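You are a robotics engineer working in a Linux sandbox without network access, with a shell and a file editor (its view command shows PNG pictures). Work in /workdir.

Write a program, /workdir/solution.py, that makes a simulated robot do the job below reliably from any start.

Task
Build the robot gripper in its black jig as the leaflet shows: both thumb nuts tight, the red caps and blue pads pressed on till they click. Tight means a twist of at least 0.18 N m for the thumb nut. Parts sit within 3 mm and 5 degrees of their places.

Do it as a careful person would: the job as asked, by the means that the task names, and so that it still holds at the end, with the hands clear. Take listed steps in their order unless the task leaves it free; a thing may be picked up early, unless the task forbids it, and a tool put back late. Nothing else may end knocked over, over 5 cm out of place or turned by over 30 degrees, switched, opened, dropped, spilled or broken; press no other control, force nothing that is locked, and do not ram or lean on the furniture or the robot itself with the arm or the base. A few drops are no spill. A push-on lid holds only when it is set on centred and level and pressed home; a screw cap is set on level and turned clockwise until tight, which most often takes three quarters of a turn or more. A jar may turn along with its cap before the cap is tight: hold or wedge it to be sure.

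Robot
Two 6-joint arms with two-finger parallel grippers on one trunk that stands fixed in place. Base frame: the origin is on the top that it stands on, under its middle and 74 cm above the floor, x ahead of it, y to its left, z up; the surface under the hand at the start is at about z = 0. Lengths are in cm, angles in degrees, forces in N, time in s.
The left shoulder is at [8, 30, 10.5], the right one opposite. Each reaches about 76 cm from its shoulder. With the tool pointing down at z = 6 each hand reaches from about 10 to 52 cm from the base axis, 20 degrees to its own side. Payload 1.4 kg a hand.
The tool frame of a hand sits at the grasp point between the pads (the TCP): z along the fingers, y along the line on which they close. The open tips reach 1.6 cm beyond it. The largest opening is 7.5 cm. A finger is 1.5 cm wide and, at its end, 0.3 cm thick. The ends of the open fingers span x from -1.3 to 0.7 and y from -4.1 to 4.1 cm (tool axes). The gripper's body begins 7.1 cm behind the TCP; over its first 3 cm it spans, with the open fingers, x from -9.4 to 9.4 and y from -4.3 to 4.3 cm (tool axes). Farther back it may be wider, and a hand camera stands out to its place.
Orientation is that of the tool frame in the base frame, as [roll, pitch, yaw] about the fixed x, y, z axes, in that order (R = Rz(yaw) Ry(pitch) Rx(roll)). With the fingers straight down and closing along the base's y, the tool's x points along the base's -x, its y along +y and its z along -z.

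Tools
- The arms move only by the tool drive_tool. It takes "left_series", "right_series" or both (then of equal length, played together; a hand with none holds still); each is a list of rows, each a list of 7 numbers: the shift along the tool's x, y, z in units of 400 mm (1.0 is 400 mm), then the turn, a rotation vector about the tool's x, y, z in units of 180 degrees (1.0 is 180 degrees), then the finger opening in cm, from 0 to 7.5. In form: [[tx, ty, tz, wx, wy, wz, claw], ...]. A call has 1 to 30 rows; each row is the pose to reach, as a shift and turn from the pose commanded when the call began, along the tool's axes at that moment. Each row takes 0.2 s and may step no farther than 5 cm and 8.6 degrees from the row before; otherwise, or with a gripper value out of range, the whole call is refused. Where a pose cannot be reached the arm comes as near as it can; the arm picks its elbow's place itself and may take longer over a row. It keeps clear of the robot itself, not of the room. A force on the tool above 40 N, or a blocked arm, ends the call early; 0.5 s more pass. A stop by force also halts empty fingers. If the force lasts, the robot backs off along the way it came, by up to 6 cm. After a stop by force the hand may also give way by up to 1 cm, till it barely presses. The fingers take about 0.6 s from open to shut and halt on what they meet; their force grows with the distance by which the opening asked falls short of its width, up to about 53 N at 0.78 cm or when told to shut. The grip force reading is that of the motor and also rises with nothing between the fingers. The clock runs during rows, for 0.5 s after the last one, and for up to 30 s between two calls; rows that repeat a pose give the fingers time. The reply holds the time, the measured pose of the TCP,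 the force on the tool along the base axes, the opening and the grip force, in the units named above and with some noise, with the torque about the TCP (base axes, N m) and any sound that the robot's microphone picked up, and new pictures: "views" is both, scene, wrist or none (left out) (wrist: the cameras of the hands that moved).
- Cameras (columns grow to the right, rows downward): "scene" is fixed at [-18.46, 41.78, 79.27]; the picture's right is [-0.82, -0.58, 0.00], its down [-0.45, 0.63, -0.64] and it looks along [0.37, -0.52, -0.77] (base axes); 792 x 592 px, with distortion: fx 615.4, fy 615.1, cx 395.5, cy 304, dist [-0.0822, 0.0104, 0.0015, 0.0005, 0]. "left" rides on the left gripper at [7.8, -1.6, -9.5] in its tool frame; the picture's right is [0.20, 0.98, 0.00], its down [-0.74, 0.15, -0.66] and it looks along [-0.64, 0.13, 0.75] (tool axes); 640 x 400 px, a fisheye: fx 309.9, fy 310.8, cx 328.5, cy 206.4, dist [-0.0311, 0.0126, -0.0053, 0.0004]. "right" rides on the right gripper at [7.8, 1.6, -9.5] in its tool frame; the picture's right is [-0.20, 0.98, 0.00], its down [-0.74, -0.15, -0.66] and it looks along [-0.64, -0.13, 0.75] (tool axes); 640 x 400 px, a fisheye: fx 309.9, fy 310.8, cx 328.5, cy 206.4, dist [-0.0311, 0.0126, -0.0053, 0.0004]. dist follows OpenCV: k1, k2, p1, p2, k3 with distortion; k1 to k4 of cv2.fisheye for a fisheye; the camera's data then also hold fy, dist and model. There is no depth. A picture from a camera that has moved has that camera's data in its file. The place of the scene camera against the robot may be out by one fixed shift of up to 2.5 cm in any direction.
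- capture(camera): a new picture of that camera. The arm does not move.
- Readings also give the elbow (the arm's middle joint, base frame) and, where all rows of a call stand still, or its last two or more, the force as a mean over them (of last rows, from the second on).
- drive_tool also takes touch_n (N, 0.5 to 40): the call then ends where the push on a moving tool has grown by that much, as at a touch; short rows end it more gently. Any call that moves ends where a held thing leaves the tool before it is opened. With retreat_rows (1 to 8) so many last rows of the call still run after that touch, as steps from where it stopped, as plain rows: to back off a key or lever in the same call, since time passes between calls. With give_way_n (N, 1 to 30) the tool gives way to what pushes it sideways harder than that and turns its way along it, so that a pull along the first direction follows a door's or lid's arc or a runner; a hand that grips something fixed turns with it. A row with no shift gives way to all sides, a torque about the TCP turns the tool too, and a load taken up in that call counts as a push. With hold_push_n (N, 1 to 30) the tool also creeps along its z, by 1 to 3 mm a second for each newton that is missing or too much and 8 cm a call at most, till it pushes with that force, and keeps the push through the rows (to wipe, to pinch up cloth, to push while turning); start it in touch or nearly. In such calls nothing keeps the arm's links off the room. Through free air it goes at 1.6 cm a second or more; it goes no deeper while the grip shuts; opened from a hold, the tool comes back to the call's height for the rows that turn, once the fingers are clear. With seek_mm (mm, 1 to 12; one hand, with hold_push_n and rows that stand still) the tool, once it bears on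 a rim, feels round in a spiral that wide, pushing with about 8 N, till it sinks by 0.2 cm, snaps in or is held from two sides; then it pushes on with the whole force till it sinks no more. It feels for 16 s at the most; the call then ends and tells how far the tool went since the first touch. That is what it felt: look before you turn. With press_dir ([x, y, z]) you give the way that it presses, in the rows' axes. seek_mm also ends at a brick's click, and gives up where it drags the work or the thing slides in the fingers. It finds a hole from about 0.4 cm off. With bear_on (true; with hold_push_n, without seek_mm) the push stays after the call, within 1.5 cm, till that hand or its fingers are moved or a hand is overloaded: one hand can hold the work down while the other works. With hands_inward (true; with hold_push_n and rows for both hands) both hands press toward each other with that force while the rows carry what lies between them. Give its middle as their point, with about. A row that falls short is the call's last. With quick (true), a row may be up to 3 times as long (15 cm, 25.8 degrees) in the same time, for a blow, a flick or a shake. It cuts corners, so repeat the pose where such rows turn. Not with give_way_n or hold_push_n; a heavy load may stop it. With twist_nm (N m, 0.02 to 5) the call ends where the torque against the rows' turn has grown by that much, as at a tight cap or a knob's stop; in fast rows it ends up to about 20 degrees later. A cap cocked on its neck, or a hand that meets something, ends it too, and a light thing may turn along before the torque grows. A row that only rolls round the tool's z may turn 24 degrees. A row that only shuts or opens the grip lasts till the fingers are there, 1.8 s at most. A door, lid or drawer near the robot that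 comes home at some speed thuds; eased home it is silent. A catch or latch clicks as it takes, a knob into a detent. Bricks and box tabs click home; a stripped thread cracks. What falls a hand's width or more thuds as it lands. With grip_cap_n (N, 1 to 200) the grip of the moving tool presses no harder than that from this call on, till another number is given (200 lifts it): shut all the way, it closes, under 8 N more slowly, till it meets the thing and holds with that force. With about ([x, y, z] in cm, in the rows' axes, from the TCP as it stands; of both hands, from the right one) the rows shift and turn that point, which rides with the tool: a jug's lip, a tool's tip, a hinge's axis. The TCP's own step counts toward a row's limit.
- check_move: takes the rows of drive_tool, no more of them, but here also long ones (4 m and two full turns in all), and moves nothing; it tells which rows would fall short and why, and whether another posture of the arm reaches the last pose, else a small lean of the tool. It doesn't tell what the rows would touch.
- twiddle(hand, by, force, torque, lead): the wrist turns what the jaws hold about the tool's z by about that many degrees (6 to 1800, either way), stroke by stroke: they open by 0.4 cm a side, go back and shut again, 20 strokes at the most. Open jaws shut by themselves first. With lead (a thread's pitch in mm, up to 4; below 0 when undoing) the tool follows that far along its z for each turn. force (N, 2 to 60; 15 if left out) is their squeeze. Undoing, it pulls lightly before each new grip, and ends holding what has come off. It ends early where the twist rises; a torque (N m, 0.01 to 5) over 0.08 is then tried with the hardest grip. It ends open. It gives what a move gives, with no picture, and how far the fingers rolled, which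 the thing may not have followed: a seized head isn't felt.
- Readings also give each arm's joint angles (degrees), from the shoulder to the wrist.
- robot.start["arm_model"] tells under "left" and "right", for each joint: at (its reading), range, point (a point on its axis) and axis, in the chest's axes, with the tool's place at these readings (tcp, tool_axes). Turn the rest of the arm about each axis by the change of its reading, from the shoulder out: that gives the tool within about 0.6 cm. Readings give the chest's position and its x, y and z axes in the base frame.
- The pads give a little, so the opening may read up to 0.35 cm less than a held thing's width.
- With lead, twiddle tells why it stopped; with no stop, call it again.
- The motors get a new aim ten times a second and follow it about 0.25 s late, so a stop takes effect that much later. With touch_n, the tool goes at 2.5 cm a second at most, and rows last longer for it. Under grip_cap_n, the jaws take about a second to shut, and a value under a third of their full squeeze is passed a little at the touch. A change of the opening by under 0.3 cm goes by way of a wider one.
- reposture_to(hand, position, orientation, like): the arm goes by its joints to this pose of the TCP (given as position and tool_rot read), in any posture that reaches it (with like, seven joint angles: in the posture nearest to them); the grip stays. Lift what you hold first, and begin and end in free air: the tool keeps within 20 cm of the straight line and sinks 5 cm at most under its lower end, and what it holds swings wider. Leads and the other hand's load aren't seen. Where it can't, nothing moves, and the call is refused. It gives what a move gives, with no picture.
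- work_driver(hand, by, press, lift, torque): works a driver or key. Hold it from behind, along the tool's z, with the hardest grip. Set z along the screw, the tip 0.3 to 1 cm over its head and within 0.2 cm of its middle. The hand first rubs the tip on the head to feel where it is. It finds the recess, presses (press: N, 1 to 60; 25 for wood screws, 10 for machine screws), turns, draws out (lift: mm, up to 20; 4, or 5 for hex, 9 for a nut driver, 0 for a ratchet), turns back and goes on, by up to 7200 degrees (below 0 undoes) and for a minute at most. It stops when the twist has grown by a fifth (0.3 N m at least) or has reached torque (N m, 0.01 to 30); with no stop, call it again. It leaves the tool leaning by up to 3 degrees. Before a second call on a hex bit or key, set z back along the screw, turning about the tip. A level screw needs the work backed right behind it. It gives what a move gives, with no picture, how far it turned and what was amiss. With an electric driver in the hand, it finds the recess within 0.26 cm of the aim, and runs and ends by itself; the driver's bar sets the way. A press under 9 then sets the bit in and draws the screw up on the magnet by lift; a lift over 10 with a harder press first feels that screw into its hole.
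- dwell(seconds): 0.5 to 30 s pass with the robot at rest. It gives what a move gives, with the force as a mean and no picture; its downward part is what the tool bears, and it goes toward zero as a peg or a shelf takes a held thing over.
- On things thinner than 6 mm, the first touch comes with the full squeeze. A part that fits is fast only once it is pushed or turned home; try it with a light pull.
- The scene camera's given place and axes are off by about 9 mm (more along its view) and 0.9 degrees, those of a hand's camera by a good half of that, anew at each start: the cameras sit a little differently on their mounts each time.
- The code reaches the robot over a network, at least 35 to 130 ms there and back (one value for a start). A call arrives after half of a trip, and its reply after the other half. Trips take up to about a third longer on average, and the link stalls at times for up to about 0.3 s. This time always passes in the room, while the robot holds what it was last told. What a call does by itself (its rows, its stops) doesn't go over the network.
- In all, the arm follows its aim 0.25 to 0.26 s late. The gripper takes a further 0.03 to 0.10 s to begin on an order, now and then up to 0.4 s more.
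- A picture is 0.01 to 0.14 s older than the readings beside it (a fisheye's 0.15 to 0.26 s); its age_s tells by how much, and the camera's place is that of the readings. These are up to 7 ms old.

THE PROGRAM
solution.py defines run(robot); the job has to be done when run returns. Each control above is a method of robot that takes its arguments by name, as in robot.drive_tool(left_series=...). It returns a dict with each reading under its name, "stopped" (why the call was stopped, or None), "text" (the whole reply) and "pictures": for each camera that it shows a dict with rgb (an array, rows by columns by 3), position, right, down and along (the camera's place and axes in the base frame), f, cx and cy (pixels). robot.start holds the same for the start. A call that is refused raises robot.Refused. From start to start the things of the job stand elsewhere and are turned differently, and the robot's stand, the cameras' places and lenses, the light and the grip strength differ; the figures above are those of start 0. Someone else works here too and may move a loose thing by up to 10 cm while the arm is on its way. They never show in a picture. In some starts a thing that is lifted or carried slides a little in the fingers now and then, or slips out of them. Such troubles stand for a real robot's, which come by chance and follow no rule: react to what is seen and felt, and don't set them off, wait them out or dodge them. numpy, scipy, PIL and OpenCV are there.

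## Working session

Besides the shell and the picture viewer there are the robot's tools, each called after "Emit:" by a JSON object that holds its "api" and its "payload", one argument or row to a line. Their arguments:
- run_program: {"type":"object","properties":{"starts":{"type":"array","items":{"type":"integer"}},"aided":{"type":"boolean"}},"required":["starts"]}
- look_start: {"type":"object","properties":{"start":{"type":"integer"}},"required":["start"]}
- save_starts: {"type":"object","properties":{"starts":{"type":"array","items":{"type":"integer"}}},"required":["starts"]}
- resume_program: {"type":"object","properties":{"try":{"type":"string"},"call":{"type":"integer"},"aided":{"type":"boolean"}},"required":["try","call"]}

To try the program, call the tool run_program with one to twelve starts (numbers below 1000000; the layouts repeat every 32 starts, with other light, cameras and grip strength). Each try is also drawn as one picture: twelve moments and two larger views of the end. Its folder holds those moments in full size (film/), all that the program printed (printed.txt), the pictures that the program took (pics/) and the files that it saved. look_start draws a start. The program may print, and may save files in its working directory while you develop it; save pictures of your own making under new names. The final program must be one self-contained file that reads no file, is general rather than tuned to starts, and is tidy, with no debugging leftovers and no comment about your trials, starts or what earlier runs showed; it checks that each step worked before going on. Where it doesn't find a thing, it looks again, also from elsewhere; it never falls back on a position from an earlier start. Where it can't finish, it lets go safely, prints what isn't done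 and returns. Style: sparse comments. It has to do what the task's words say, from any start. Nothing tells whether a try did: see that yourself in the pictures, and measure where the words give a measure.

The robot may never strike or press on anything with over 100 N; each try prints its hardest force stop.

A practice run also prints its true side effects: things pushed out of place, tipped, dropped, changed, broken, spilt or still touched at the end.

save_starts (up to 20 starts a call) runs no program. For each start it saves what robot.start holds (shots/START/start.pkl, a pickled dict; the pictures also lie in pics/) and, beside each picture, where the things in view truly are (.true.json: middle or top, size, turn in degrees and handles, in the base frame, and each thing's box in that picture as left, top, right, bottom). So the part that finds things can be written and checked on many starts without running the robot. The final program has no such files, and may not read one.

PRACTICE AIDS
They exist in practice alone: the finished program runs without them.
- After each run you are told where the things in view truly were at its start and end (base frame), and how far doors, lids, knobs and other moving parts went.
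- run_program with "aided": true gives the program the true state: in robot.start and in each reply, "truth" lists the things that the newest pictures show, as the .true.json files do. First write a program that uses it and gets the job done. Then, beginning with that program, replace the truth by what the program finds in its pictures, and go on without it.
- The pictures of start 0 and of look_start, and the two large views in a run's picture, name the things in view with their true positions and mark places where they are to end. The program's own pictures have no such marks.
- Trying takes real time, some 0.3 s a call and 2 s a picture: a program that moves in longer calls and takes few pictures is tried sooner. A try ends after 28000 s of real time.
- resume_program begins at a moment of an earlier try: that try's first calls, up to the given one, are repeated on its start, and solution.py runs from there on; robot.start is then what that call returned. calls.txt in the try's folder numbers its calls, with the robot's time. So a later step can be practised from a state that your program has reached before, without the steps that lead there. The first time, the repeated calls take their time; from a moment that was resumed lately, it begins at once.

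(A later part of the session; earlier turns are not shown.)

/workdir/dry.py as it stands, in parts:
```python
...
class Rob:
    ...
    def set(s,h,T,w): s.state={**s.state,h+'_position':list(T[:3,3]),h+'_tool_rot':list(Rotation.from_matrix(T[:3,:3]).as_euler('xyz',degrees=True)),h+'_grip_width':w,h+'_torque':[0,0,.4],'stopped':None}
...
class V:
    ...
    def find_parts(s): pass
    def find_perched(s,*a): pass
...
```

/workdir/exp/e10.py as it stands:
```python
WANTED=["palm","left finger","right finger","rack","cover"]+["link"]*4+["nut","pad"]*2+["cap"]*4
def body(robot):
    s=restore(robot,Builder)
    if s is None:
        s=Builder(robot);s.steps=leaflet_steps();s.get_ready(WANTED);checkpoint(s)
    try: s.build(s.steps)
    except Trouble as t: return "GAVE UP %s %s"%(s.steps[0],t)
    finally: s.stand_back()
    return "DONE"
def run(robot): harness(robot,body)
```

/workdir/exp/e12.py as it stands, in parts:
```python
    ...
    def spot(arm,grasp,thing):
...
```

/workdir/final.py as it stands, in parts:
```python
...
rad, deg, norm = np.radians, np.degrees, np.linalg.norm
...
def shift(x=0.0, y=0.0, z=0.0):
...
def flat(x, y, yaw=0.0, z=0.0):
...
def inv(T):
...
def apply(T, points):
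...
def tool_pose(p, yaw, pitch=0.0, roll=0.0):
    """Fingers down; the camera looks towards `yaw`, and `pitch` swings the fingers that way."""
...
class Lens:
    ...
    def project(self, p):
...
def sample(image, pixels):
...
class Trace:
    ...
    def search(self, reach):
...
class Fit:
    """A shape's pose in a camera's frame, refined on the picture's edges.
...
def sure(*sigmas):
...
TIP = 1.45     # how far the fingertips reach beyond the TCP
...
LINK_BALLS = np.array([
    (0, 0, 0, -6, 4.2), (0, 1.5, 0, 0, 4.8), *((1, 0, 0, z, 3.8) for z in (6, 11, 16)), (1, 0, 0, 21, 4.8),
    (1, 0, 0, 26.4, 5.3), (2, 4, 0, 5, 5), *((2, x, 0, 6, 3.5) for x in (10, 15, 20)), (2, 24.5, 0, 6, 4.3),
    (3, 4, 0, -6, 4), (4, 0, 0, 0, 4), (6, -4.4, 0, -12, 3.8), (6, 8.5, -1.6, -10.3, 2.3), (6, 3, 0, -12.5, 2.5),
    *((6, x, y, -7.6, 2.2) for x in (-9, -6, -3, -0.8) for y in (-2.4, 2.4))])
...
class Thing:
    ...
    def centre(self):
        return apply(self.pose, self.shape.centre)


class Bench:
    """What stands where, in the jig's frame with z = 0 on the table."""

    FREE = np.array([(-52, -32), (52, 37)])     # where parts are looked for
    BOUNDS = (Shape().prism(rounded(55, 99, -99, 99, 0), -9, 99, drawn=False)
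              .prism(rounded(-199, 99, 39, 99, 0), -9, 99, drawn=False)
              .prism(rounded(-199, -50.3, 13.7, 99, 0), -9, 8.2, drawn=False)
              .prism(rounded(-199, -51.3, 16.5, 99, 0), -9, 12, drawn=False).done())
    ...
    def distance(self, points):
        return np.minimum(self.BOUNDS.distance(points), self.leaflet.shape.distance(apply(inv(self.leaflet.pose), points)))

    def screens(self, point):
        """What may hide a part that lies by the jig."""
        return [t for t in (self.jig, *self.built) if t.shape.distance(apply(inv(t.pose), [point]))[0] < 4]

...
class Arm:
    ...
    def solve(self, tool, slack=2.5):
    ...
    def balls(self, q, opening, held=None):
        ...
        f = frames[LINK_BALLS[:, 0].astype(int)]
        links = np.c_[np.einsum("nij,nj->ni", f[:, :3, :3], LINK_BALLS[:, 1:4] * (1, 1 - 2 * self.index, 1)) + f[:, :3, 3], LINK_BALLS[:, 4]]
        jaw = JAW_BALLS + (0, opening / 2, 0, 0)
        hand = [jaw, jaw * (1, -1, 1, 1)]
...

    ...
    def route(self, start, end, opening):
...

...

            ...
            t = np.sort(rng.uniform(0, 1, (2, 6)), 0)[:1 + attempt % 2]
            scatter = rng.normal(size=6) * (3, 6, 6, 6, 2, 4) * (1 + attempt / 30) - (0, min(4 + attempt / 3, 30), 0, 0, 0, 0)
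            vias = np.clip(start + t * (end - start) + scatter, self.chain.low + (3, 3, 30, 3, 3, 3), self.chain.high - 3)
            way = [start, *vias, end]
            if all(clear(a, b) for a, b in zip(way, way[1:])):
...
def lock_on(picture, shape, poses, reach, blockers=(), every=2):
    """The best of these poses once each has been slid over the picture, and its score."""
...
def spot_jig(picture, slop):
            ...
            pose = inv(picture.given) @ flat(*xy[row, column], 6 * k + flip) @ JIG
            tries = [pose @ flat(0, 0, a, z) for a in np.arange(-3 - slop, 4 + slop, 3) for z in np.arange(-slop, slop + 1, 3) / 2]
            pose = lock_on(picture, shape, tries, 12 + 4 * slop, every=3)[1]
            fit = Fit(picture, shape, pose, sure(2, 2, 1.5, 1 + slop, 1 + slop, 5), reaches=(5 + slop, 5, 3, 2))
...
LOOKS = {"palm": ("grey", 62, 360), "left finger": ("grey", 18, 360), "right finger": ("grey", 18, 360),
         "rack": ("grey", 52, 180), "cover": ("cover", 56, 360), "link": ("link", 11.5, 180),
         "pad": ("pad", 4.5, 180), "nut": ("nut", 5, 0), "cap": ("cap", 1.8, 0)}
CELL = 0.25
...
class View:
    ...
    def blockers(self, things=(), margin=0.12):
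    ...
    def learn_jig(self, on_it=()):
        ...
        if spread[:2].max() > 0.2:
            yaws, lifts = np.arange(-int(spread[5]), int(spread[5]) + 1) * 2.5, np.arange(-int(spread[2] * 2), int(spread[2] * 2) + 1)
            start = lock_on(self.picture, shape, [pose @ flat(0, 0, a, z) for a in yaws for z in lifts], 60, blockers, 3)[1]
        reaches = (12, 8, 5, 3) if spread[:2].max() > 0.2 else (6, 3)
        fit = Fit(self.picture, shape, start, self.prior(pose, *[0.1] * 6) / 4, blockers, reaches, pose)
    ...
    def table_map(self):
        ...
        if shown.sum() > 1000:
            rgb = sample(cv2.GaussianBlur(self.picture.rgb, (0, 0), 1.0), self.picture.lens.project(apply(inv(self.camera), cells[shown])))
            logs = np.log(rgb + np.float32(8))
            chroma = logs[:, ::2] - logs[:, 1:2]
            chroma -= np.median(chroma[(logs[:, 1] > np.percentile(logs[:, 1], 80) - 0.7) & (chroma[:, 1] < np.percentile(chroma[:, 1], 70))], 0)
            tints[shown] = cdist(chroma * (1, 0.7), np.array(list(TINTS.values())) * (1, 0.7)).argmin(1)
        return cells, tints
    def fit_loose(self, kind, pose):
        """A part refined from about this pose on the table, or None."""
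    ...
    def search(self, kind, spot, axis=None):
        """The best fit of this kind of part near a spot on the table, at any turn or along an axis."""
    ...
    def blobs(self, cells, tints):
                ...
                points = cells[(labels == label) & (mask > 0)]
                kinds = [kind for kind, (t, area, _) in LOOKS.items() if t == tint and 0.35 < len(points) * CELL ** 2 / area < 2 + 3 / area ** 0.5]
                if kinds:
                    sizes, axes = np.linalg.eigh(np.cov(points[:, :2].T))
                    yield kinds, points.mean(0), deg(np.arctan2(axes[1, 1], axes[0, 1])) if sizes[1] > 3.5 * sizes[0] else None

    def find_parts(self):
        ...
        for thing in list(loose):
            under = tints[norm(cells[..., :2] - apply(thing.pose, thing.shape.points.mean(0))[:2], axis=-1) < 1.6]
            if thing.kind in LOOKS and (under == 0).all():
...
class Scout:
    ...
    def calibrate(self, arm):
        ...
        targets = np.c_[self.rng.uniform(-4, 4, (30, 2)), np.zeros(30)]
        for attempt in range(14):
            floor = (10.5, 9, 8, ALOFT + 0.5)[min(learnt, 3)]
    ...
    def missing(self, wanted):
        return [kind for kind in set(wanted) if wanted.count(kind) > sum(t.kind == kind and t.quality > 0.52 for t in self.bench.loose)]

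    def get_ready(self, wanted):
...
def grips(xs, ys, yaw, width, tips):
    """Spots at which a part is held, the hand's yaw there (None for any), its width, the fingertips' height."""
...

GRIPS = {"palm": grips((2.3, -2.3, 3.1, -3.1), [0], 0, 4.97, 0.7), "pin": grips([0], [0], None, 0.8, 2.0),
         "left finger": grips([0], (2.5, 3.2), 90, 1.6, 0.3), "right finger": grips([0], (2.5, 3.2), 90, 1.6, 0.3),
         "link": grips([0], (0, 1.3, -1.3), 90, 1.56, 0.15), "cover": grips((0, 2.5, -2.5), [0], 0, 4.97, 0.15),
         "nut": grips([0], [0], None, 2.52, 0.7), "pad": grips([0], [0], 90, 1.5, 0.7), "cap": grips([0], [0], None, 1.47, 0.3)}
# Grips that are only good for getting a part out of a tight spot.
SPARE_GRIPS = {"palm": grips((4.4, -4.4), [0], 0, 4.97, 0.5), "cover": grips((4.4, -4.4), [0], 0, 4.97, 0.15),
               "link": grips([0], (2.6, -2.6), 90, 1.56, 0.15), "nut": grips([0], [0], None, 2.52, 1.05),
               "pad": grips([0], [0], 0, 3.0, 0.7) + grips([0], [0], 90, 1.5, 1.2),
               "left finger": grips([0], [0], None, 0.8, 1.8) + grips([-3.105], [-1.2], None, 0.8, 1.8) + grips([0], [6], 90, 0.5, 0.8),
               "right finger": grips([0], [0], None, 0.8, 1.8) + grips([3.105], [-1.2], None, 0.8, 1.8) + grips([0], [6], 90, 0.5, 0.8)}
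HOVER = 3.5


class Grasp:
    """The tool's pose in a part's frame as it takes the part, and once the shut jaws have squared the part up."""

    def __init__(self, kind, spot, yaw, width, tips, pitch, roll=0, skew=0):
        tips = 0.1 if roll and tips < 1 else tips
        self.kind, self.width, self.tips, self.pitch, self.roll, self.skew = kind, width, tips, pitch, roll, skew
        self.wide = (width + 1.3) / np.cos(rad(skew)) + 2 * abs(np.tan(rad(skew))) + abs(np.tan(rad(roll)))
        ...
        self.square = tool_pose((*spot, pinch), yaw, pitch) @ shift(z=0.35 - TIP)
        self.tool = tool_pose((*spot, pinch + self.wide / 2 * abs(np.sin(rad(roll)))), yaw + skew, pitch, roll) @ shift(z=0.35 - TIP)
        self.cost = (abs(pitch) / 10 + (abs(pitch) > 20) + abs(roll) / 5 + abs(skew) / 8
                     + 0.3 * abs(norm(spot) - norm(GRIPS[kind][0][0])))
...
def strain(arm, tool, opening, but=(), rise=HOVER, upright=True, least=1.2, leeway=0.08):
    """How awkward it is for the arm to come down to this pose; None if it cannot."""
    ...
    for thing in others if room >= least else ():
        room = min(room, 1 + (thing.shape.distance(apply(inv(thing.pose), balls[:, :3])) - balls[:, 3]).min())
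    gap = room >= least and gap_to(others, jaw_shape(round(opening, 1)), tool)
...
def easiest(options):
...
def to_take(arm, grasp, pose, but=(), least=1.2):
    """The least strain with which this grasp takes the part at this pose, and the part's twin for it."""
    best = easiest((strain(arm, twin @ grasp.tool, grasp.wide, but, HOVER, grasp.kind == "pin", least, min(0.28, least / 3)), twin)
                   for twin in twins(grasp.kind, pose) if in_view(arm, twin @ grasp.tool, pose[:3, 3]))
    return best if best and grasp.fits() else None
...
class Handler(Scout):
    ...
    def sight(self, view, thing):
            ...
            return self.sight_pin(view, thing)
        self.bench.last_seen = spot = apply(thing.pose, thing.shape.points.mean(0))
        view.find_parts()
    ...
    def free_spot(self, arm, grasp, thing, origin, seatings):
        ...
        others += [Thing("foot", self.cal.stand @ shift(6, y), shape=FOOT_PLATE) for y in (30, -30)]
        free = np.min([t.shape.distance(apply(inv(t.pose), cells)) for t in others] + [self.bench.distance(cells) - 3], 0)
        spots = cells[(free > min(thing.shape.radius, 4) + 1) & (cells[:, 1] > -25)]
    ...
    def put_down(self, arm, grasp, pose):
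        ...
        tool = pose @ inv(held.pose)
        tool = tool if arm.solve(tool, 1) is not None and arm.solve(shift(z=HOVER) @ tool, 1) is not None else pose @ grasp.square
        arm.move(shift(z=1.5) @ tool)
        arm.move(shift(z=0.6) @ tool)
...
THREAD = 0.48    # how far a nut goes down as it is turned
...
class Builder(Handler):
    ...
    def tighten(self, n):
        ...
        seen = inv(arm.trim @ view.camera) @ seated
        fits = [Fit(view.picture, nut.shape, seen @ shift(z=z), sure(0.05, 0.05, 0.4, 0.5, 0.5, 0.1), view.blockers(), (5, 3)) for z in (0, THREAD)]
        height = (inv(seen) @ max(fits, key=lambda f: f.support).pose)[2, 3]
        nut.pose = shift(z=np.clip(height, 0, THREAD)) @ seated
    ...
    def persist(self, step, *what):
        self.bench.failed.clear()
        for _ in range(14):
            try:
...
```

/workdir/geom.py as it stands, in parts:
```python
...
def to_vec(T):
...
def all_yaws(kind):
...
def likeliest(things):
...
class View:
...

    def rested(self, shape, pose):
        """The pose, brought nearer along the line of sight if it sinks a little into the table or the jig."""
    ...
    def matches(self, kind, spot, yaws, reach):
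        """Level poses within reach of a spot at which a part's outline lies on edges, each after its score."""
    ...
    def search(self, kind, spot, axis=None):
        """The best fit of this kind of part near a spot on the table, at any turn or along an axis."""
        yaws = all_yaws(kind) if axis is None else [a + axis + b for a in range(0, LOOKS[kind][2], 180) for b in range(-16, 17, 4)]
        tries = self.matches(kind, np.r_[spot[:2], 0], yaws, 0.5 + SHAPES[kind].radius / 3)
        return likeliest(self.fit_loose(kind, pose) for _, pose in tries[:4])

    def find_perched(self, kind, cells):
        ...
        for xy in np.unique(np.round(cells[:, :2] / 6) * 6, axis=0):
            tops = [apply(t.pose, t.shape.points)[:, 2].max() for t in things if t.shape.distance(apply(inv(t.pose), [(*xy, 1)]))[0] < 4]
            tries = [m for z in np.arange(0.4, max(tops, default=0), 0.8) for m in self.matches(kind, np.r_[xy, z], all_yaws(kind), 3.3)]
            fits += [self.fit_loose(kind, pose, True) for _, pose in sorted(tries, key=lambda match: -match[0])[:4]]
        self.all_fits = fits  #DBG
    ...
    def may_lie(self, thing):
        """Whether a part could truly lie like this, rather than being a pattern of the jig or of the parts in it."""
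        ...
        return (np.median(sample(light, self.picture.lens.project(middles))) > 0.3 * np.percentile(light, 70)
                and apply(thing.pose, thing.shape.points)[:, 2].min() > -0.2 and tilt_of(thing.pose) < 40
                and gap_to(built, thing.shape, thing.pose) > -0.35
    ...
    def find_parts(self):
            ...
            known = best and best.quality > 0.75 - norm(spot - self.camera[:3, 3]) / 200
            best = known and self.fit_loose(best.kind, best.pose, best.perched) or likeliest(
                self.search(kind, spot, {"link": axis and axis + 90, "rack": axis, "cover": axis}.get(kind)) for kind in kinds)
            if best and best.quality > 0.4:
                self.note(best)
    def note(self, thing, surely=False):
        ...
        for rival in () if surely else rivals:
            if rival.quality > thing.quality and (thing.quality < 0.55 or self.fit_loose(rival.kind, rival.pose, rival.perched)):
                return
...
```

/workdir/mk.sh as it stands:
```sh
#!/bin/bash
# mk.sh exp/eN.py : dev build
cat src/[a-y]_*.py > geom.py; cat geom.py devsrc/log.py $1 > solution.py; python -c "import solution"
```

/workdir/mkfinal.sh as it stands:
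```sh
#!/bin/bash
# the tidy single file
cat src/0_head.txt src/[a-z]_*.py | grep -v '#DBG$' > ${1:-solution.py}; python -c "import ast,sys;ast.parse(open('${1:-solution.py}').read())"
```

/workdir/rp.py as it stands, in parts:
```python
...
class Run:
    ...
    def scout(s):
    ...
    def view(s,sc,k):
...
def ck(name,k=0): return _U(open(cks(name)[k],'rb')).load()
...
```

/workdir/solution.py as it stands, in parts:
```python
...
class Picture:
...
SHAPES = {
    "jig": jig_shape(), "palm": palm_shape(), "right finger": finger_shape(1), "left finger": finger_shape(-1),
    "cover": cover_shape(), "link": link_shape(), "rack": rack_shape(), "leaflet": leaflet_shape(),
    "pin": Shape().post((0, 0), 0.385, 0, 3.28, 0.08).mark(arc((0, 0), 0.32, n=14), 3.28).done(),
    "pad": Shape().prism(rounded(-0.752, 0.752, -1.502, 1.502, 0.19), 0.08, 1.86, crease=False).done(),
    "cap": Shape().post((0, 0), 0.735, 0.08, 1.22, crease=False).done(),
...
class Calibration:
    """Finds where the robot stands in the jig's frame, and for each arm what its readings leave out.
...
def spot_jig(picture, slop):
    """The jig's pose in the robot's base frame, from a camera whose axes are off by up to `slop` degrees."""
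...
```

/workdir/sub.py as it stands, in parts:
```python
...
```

```bash
cd /workdir && cat > /tmp/ed.py <<'EOF'
from sub import *
F,G,H,I,J,K=('src/%s.py'%n for n in 'f_arms g_find h_scout i_grasp j_handle k_build'.split())
sub(F,'''        links = np.c_[np.einsum("nij,nj->ni", f[:, :3, :3], LINK_BALLS[:, 1:4] * (1, 1 - 2 * self.index, 1)) + f[:, :3, 3], LINK_BALLS[:, 4]]
''','''        centres = LINK_BALLS[:, 1:4] * (1, 1 - 2 * self.index, 1)
        links = np.c_[np.einsum("nij,nj->ni", f[:, :3, :3], centres) + f[:, :3, 3], LINK_BALLS[:, 4]]
''')
sub(F,'''            scatter = rng.normal(size=6) * (3, 6, 6, 6, 2, 4) * (1 + attempt / 30) - (0, min(4 + attempt / 3, 30), 0, 0, 0, 0)
''','''            scatter = rng.normal(size=6) * (3, 6, 6, 6, 2, 4) * (1 + attempt / 30)
            scatter[1] -= min(4 + attempt / 3, 30)
''')
sub(G,'''            tries = [pose @ flat(0, 0, a, z) for a in np.arange(-3 - slop, 4 + slop, 3) for z in np.arange(-slop, slop + 1, 3) / 2]
''','''            yaws, lifts = np.arange(-3 - slop, 4 + slop, 3), np.arange(-slop, slop + 1, 3) / 2
            tries = [pose @ flat(0, 0, a, z) for a, z in product(yaws, lifts)]
''')
sub(G,'''            yaws, lifts = np.arange(-int(spread[5]), int(spread[5]) + 1) * 2.5, np.arange(-int(spread[2] * 2), int(spread[2] * 2) + 1)
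            start = lock_on(self.picture, shape, [pose @ flat(0, 0, a, z) for a in yaws for z in lifts], 60, blockers, 3)[1]
''','''            yaws, lifts = (np.arange(-int(n), int(n) + 1) for n in (spread[5], 2 * spread[2]))
            tries = [pose @ flat(0, 0, 2.5 * a, z) for a, z in product(yaws, lifts)]
            start = lock_on(self.picture, shape, tries, 60, blockers, 3)[1]
''')
sub(G,'''            rgb = sample(cv2.GaussianBlur(self.picture.rgb, (0, 0), 1.0), self.picture.lens.project(apply(inv(self.camera), cells[shown])))
            logs = np.log(rgb + np.float32(8))
''','''            pixels = self.picture.lens.project(apply(inv(self.camera), cells[shown]))
            logs = np.log(sample(cv2.GaussianBlur(self.picture.rgb, (0, 0), 1.0), pixels) + np.float32(8))
''')
sub(G,'''            chroma -= np.median(chroma[(logs[:, 1] > np.percentile(logs[:, 1], 80) - 0.7) & (chroma[:, 1] < np.percentile(chroma[:, 1], 70))], 0)
''','''            bare = (logs[:, 1] > np.percentile(logs[:, 1], 80) - 0.7) & (chroma[:, 1] < np.percentile(chroma[:, 1], 70))
            chroma -= np.median(chroma[bare], 0)
''')
sub(G,'''        yaws = all_yaws(kind) if axis is None else [a + axis + b for a in range(0, LOOKS[kind][2], 180) for b in range(-16, 17, 4)]
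''','''        yaws = all_yaws(kind)
        if axis is not None:
            yaws = [axis + a + b for a in range(0, LOOKS[kind][2], 180) for b in range(-16, 17, 4)]
''')
sub(G,'''            tops = [apply(t.pose, t.shape.points)[:, 2].max() for t in things if t.shape.distance(apply(inv(t.pose), [(*xy, 1)]))[0] < 4]
            tries = [m for z in np.arange(0.4, max(tops, default=0), 0.8) for m in self.matches(kind, np.r_[xy, z], all_yaws(kind), 3.3)]
''','''            top = max((t.points[:, 2].max() for t in things if t.distance([(*xy, 1)])[0] < 4), default=0)
            tries = [m for z in np.arange(0.4, top, 0.8) for m in self.matches(kind, np.r_[xy, z], all_yaws(kind), 3.3)]
''')
sub(G,"apply(thing.pose, thing.shape.points)[:, 2].min() > -0.2","thing.points[:, 2].min() > -0.2")
sub(F,'''        return apply(self.pose, self.shape.centre)

''','''        return apply(self.pose, self.shape.centre)

    @property
    def points(self):
        return apply(self.pose, self.shape.points)

    def distance(self, points):
        return self.shape.distance(apply(inv(self.pose), points))

''')
sub(F,"self.leaflet.shape.distance(apply(inv(self.leaflet.pose), points))","self.leaflet.distance(points)")
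sub(F,"if t.shape.distance(apply(inv(t.pose), [point]))[0] < 4]","if t.distance([point])[0] < 4]")
sub(G,"apply(thing.pose, thing.shape.points.mean(0))[:2]","thing.points.mean(0)[:2]")
sub(J,"spot = apply(thing.pose, thing.shape.points.mean(0))","spot = thing.points.mean(0)")
sub(J,"[t.shape.distance(apply(inv(t.pose), cells)) for t in others]","[t.distance(cells) for t in others]")
sub(I,"(thing.shape.distance(apply(inv(thing.pose), balls[:, :3])) - balls[:, 3])","(thing.distance(balls[:, :3]) - balls[:, 3])")
sub(G,'''                kinds = [kind for kind, (t, area, _) in LOOKS.items() if t == tint and 0.35 < len(points) * CELL ** 2 / area < 2 + 3 / area ** 0.5]
''','''                kinds = [kind for kind, (own, area, _) in LOOKS.items()
                         if own == tint and 0.35 < len(points) * CELL ** 2 / area < 2 + 3 / area ** 0.5]
''')
sub(G,'''                    yield kinds, points.mean(0), deg(np.arctan2(axes[1, 1], axes[0, 1])) if sizes[1] > 3.5 * sizes[0] else None
''','''                    axis = deg(np.arctan2(axes[1, 1], axes[0, 1])) if sizes[1] > 3.5 * sizes[0] else None
                    yield kinds, points.mean(0), axis
''')
sub(G,'''            best = known and self.fit_loose(best.kind, best.pose, best.perched) or likeliest(
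                self.search(kind, spot, {"link": axis and axis + 90, "rack": axis, "cover": axis}.get(kind)) for kind in kinds)
''','''            yaws = {"link": axis and axis + 90, "rack": axis, "cover": axis}
            best = known and self.refit(best) or likeliest(self.search(kind, spot, yaws.get(kind)) for kind in kinds)
''')
sub(G,"self.fit_loose(rival.kind, rival.pose, rival.perched)","self.refit(rival)")
sub(G,'''    def rested(self, shape, pose):''','''    def refit(self, thing):
        return self.fit_loose(thing.kind, thing.pose, thing.perched)

    def rested(self, shape, pose):''')
sub(H,'''        return [kind for kind in set(wanted) if wanted.count(kind) > sum(t.kind == kind and t.quality > 0.52 for t in self.bench.loose)]
''','''        known = [t.kind for t in self.bench.loose if t.quality > 0.52]
        return any(wanted.count(kind) > known.count(kind) for kind in wanted)
''')
sub(H,"for attempt in range(14):","for _ in range(14):")
between(I,'GRIPS = {','HOVER = 3.5','''GRIPS = {"palm": grips((2.3, -2.3, 3.1, -3.1), [0], 0, 4.97, 0.7),
         "left finger": grips([0], (2.5, 3.2), 90, 1.6, 0.3),
         "right finger": grips([0], (2.5, 3.2), 90, 1.6, 0.3),
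         "pin": grips([0], [0], None, 0.8, 2.0),
         "link": grips([0], (0, 1.3, -1.3), 90, 1.56, 0.15),
         "cover": grips((0, 2.5, -2.5), [0], 0, 4.97, 0.15),
         "nut": grips([0], [0], None, 2.52, 0.7),
         "pad": grips([0], [0], 90, 1.5, 0.7),
         "cap": grips([0], [0], None, 1.47, 0.3)}
# Grips that are only good for getting a part out of a tight spot.
BY_POST, BY_BLADE = grips([0], [0], None, 0.8, 1.8), grips([0], [6], 90, 0.5, 0.8)
SPARE_GRIPS = {"palm": grips((4.4, -4.4), [0], 0, 4.97, 0.5),
               "left finger": BY_POST + grips([-3.105], [-1.2], None, 0.8, 1.8) + BY_BLADE,
               "right finger": BY_POST + grips([3.105], [-1.2], None, 0.8, 1.8) + BY_BLADE,
               "link": grips([0], (2.6, -2.6), 90, 1.56, 0.15),
               "cover": grips((4.4, -4.4), [0], 0, 4.97, 0.15),
               "nut": grips([0], [0], None, 2.52, 1.05),
               "pad": grips([0], [0], 0, 3.0, 0.7) + grips([0], (0, 0.9, -0.9), 90, 1.5, 1.1)}
''')
sub(I,'''        self.tool = tool_pose((*spot, pinch + self.wide / 2 * abs(np.sin(rad(roll)))), yaw + skew, pitch, roll) @ shift(z=0.35 - TIP)
''','''        pinch += self.wide / 2 * abs(np.sin(rad(roll)))
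        self.tool = tool_pose((*spot, pinch), yaw + skew, pitch, roll) @ shift(z=0.35 - TIP)
''')
sub(I,'''    best = easiest((strain(arm, twin @ grasp.tool, grasp.wide, but, HOVER, grasp.kind == "pin", least, min(0.28, least / 3)), twin)
''','''    upright, leeway = grasp.kind == "pin", min(0.28, least / 3)
    best = easiest((strain(arm, twin @ grasp.tool, grasp.wide, but, HOVER, upright, least, leeway), twin)
''')
sub(J,'''        tool = tool if arm.solve(tool, 1) is not None and arm.solve(shift(z=HOVER) @ tool, 1) is not None else pose @ grasp.square
''','''        if any(arm.solve(shift(z=z) @ tool, 1) is None for z in (0, HOVER)):
            tool = pose @ grasp.square
''')
sub(K,'''        fits = [Fit(view.picture, nut.shape, seen @ shift(z=z), sure(0.05, 0.05, 0.4, 0.5, 0.5, 0.1), view.blockers(), (5, 3)) for z in (0, THREAD)]
''','''        prior = sure(0.05, 0.05, 0.4, 0.5, 0.5, 0.1)
        fits = [Fit(view.picture, nut.shape, seen @ shift(z=z), prior, view.blockers(), (5, 3)) for z in (0, THREAD)]
''')
EOF
python /tmp/ed.py && grep -n "missing" src/*.py exp/e10.py dry.py | cut -c1-150; ./mk.sh exp/e10.py; cat dry.py; ./mkfinal.sh /tmp/final.py; grep -n '.\{126,\}' /tmp/final.py
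```

```text
src/h_scout.py:118:            if not self.missing(wanted) or within.sum() < 0.1:
src/h_scout.py:133:    def missing(self, wanted):
src/j_handle.py:113:                if self.missing([sought]):
src/j_handle.py:116:                        if self.missing([sought]) and sought != "rack":
# planning dry run on stored maps: perfect arm, perfect sight
import os; os.environ['OPENBLAS_NUM_THREADS']='1'
from t_why import *
import geom, io, contextlib, traceback
geom.checkpoint=lambda *a:None
class Rob:
    class Refused(Exception): pass
    def __init__(s,b):
        s.b=b; s.rows=s.calls=s.pics=0; s.state={'stopped':None,'text':'','time':0}
        for a in b.arms: s.set(a.name,a.reading,a.width)
        s.start=s.state; s.next_width=None
    def set(s,h,T,w): s.state={**s.state,h+'_position':list(T[:3,3]),h+'_tool_rot':list(Rotation.from_matrix(T[:3,:3]).as_euler('xyz',degrees=True)),h+'_grip_width':w,h+'_torque':[0,0,.4],'stopped':None}
    def drive_tool(s,views=None,**kw):
        s.calls+=1; s.pics+=views=='wrist'
        for h in ('left','right'):
            if h+'_series' in kw:
                R=np.array(kw[h+'_series']);s.rows+=len(R);P=[np.eye(4)]+[from_vec(r[:6]*(40,40,40,180,180,180)) for r in R]
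                d=np.array([to_vec(inv(a)@b) for a,b in zip(P,P[1:])]);assert norm(d[:,:3],axis=1).max()<5 and norm(d[:,3:],axis=1).max()<8.6,d
                T=read_pose(s.state,h)@P[-1]
                if 'hold_push_n' in kw: T=T@shift(*np.array(kw['press_dir'])*s.sink)
                s.set(h,T,R[-1,6] or s.next_width)
        if 'twist_nm' in kw: return {**s.state,'stopped':'twist'}
        return s.state
class V:
    def __init__(s,arm): s.arm=arm
    def find_parts(s): pass
    def find_perched(s,*a): pass
geom.View=V
class Dry(Builder):
    def sight(s,view,thing): return thing
    def feel_held(s,view,m=0): s.robot.sink=0; return 0
    def sight_jig(s,view,o=()): pass
    def inspect(s,view,thing): return True
    def take_hold(s,arm,grasp,thing,tool): s.robot.next_width=grasp.width; s.robot.sink=.45; super().take_hold(arm,grasp,thing,tool)
    def put_down(s,*a): s.relays+=1; super().put_down(*a)
    def push_home(s,arm,tool):
        s.robot.sink=arm.tool[2,3]-tool[2,3]; arm.press(4); return True
    def tighten(s,n):
        nut=s.part('nut',n); hands=[NutHand(a,nut) for a in s.arms]; s.spans+=[[int(h.first-h.last) for h in hands]]
        hand=max(hands,key=lambda h:min(h.first-h.last,150)-40*h.arm.resting); arm=hand.arm
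        s.park(arm.other); arm.travel(hand.at(hand.first-30,1.4),hand.WIDE); s.robot.next_width=2.5; hand.screw_down(); arm.rise(2.5)
if __name__=='__main__':
  for n in map(int,sys.argv[1:]):
    s=load(n); s.__class__=Dry; s.tried=Counter(); s.robot=Rob(s); s.relays=0; s.spans=[]
    for a in s.arms: a.robot=s.robot; a.heard=''
    steps=leaflet_steps(); t=time.process_time(); f=io.StringIO()
    try:
        with contextlib.redirect_stdout(f): s.build(steps); s.stand_back()
    except Exception: print(traceback.format_exc()[-600:])
    txt=f.getvalue(); open('v/dry%d.txt'%n,'w').write(txt)
    print(n,'left',steps[:1],'relays',s.relays,'spans',s.spans,'calls',s.robot.calls,'rows',s.robot.rows,'cpu %.0f'%(time.process_time()-t),[l.split('TROUBLE')[1][:50] for l in txt.splitlines() if 'TROUBLE' in l][:4],flush=True)
```

```bash
cd /workdir && export OPENBLAS_NUM_THREADS=1; (python dry.py 263 10 & python dry.py 269 267; wait); python t_sight.py | awk '{print $4,$5}' | sort | uniq -c; python - <<'EOF'
from rp import *
r=Run('020_start239'); sc=r.scout(); k0=ck('020_start239',-1); sc.bench.built=k0.bench.built; sc.bench.leaflet.pose=r.log['leaflet']; sc.bench.leaflet.shape=SHAPES['leaflet']
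cells=np.array([(x,y,0.) for x in range(-12,13,3) for y in range(-12,13,3)])
ks=[k for k,v in enumerate(r.log['views']) if 105<v[0][0]<200][:3]
for k in ks:
    sc.bench.loose[:]=[]; view=r.view(sc,k); view.find_parts(); view.find_parts(); view.find_perched('left finger',cells); print([(t.kind,t.perched,round(t.quality,2)) for t in sc.bench.loose])
print(spot_jig(Picture(sc.robot.start['pictures']['scene']),0)[0])
sc=r.scout(); sc.cal.cov=np.linalg.inv(Calibration().prior); print(r.view(sc,3).learn_jig())
EOF
./mkfinal.sh; cp solution.py final_a.py
```

```text
263 left [] relays 4 spans [[0, 205], [0, 205]] calls 460 rows 1816 cpu 21 []
269 left [] relays 5 spans [[0, 205], [30, 205]] calls 480 rows 2043 cpu 29 []
10 left [] relays 5 spans [[205, 0], [205, 0]] calls 474 rows 1970 cpu 16 []
267 left [] relays 1 spans [[20, 205], [205, 205]] calls 404 rows 1735 cpu 13 []
     18 False True
      2 False the
     20 True True
[('nut', False, np.float64(0.56)), ('cover', False, np.float64(0.66))]
[]
[]
0.7127512180960698
<geom.Fit object at 0x7fe5f12bef20>
```

```bash
cd /workdir && cat > t_per.py <<'EOF'
from rp import *
r=Run('020_start239'); sc=r.scout(); k0=ck('020_start239',-1); sc.bench.built=k0.bench.built; sc.bench.leaflet.pose=r.log['leaflet']; sc.bench.leaflet.shape=SHAPES['leaflet']
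cells=np.array([(x,y,0.) for x in range(-12,13,3) for y in range(-12,13,3)])
for k,v in enumerate(r.log['views']):
    if v[0][0]<105 or v[0][0]>140: continue
    sc.bench.loose[:]=[]
    view=r.view(sc,k); view.find_perched('left finger',cells)
    F=sorted(filter(None,view.all_fits),key=lambda t:-t.quality)
    if view.all_fits: print(v[0],[(round(t.quality,2),view.may_lie(t),to_vec(t.pose).round(1).tolist()) for t in F[:1]],len(sc.bench.loose))
EOF
OPENBLAS_NUM_THREADS=1 python t_per.py
```

```text
(105, 'left') [(np.float64(0.51), True, [-3.1, 2.5, 0.8, 0.3, 0.6, -42.9])] 1
(106, 'left') [] 0
(107, 'left') [] 0
(108, 'left') [] 0
(111, 'left') [] 0
(112, 'left') [(np.float64(0.52), True, [-3.2, 2.4, 0.8, 1.1, -0.2, -43.5])] 1
(113, 'left') [(np.float64(0.52), True, [-4.1, 2.8, 1.4, 0.2, 1.1, -43.2])] 1
(114, 'left') [] 0
(115, 'left') [] 0
(117, 'left') [(np.float64(0.61), True, [-3.2, 2.6, 0.8, 1.5, 1.2, -43.0])] 1
(118, 'left') [] 0
(122, 'right') [] 0
(124, 'right') [] 0
(127, 'left') [(np.float64(0.34), np.False_, [-3.4, 1.9, 1.3, -3.5, -13.9, 3.6])] 0
(128, 'left') [(np.float64(0.62), True, [-3.1, 2.4, 0.9, -0.7, -2.6, -42.8])] 1
(129, 'left') [(np.float64(0.31), True, [-4.4, 1.2, 1.1, 0.9, -1.6, -1.7])] 0
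(130, 'left') [(np.float64(0.61), True, [-3.1, 2.5, 0.8, 0.9, 0.8, -42.6])] 1
(133, 'left') [] 0
(136, 'left') [] 0
(138, 'left') [(np.float64(0.63), True, [-3.1, 2.4, 0.8, 0.8, 0.3, -43.0])] 1
(140, 'left') [] 0
```

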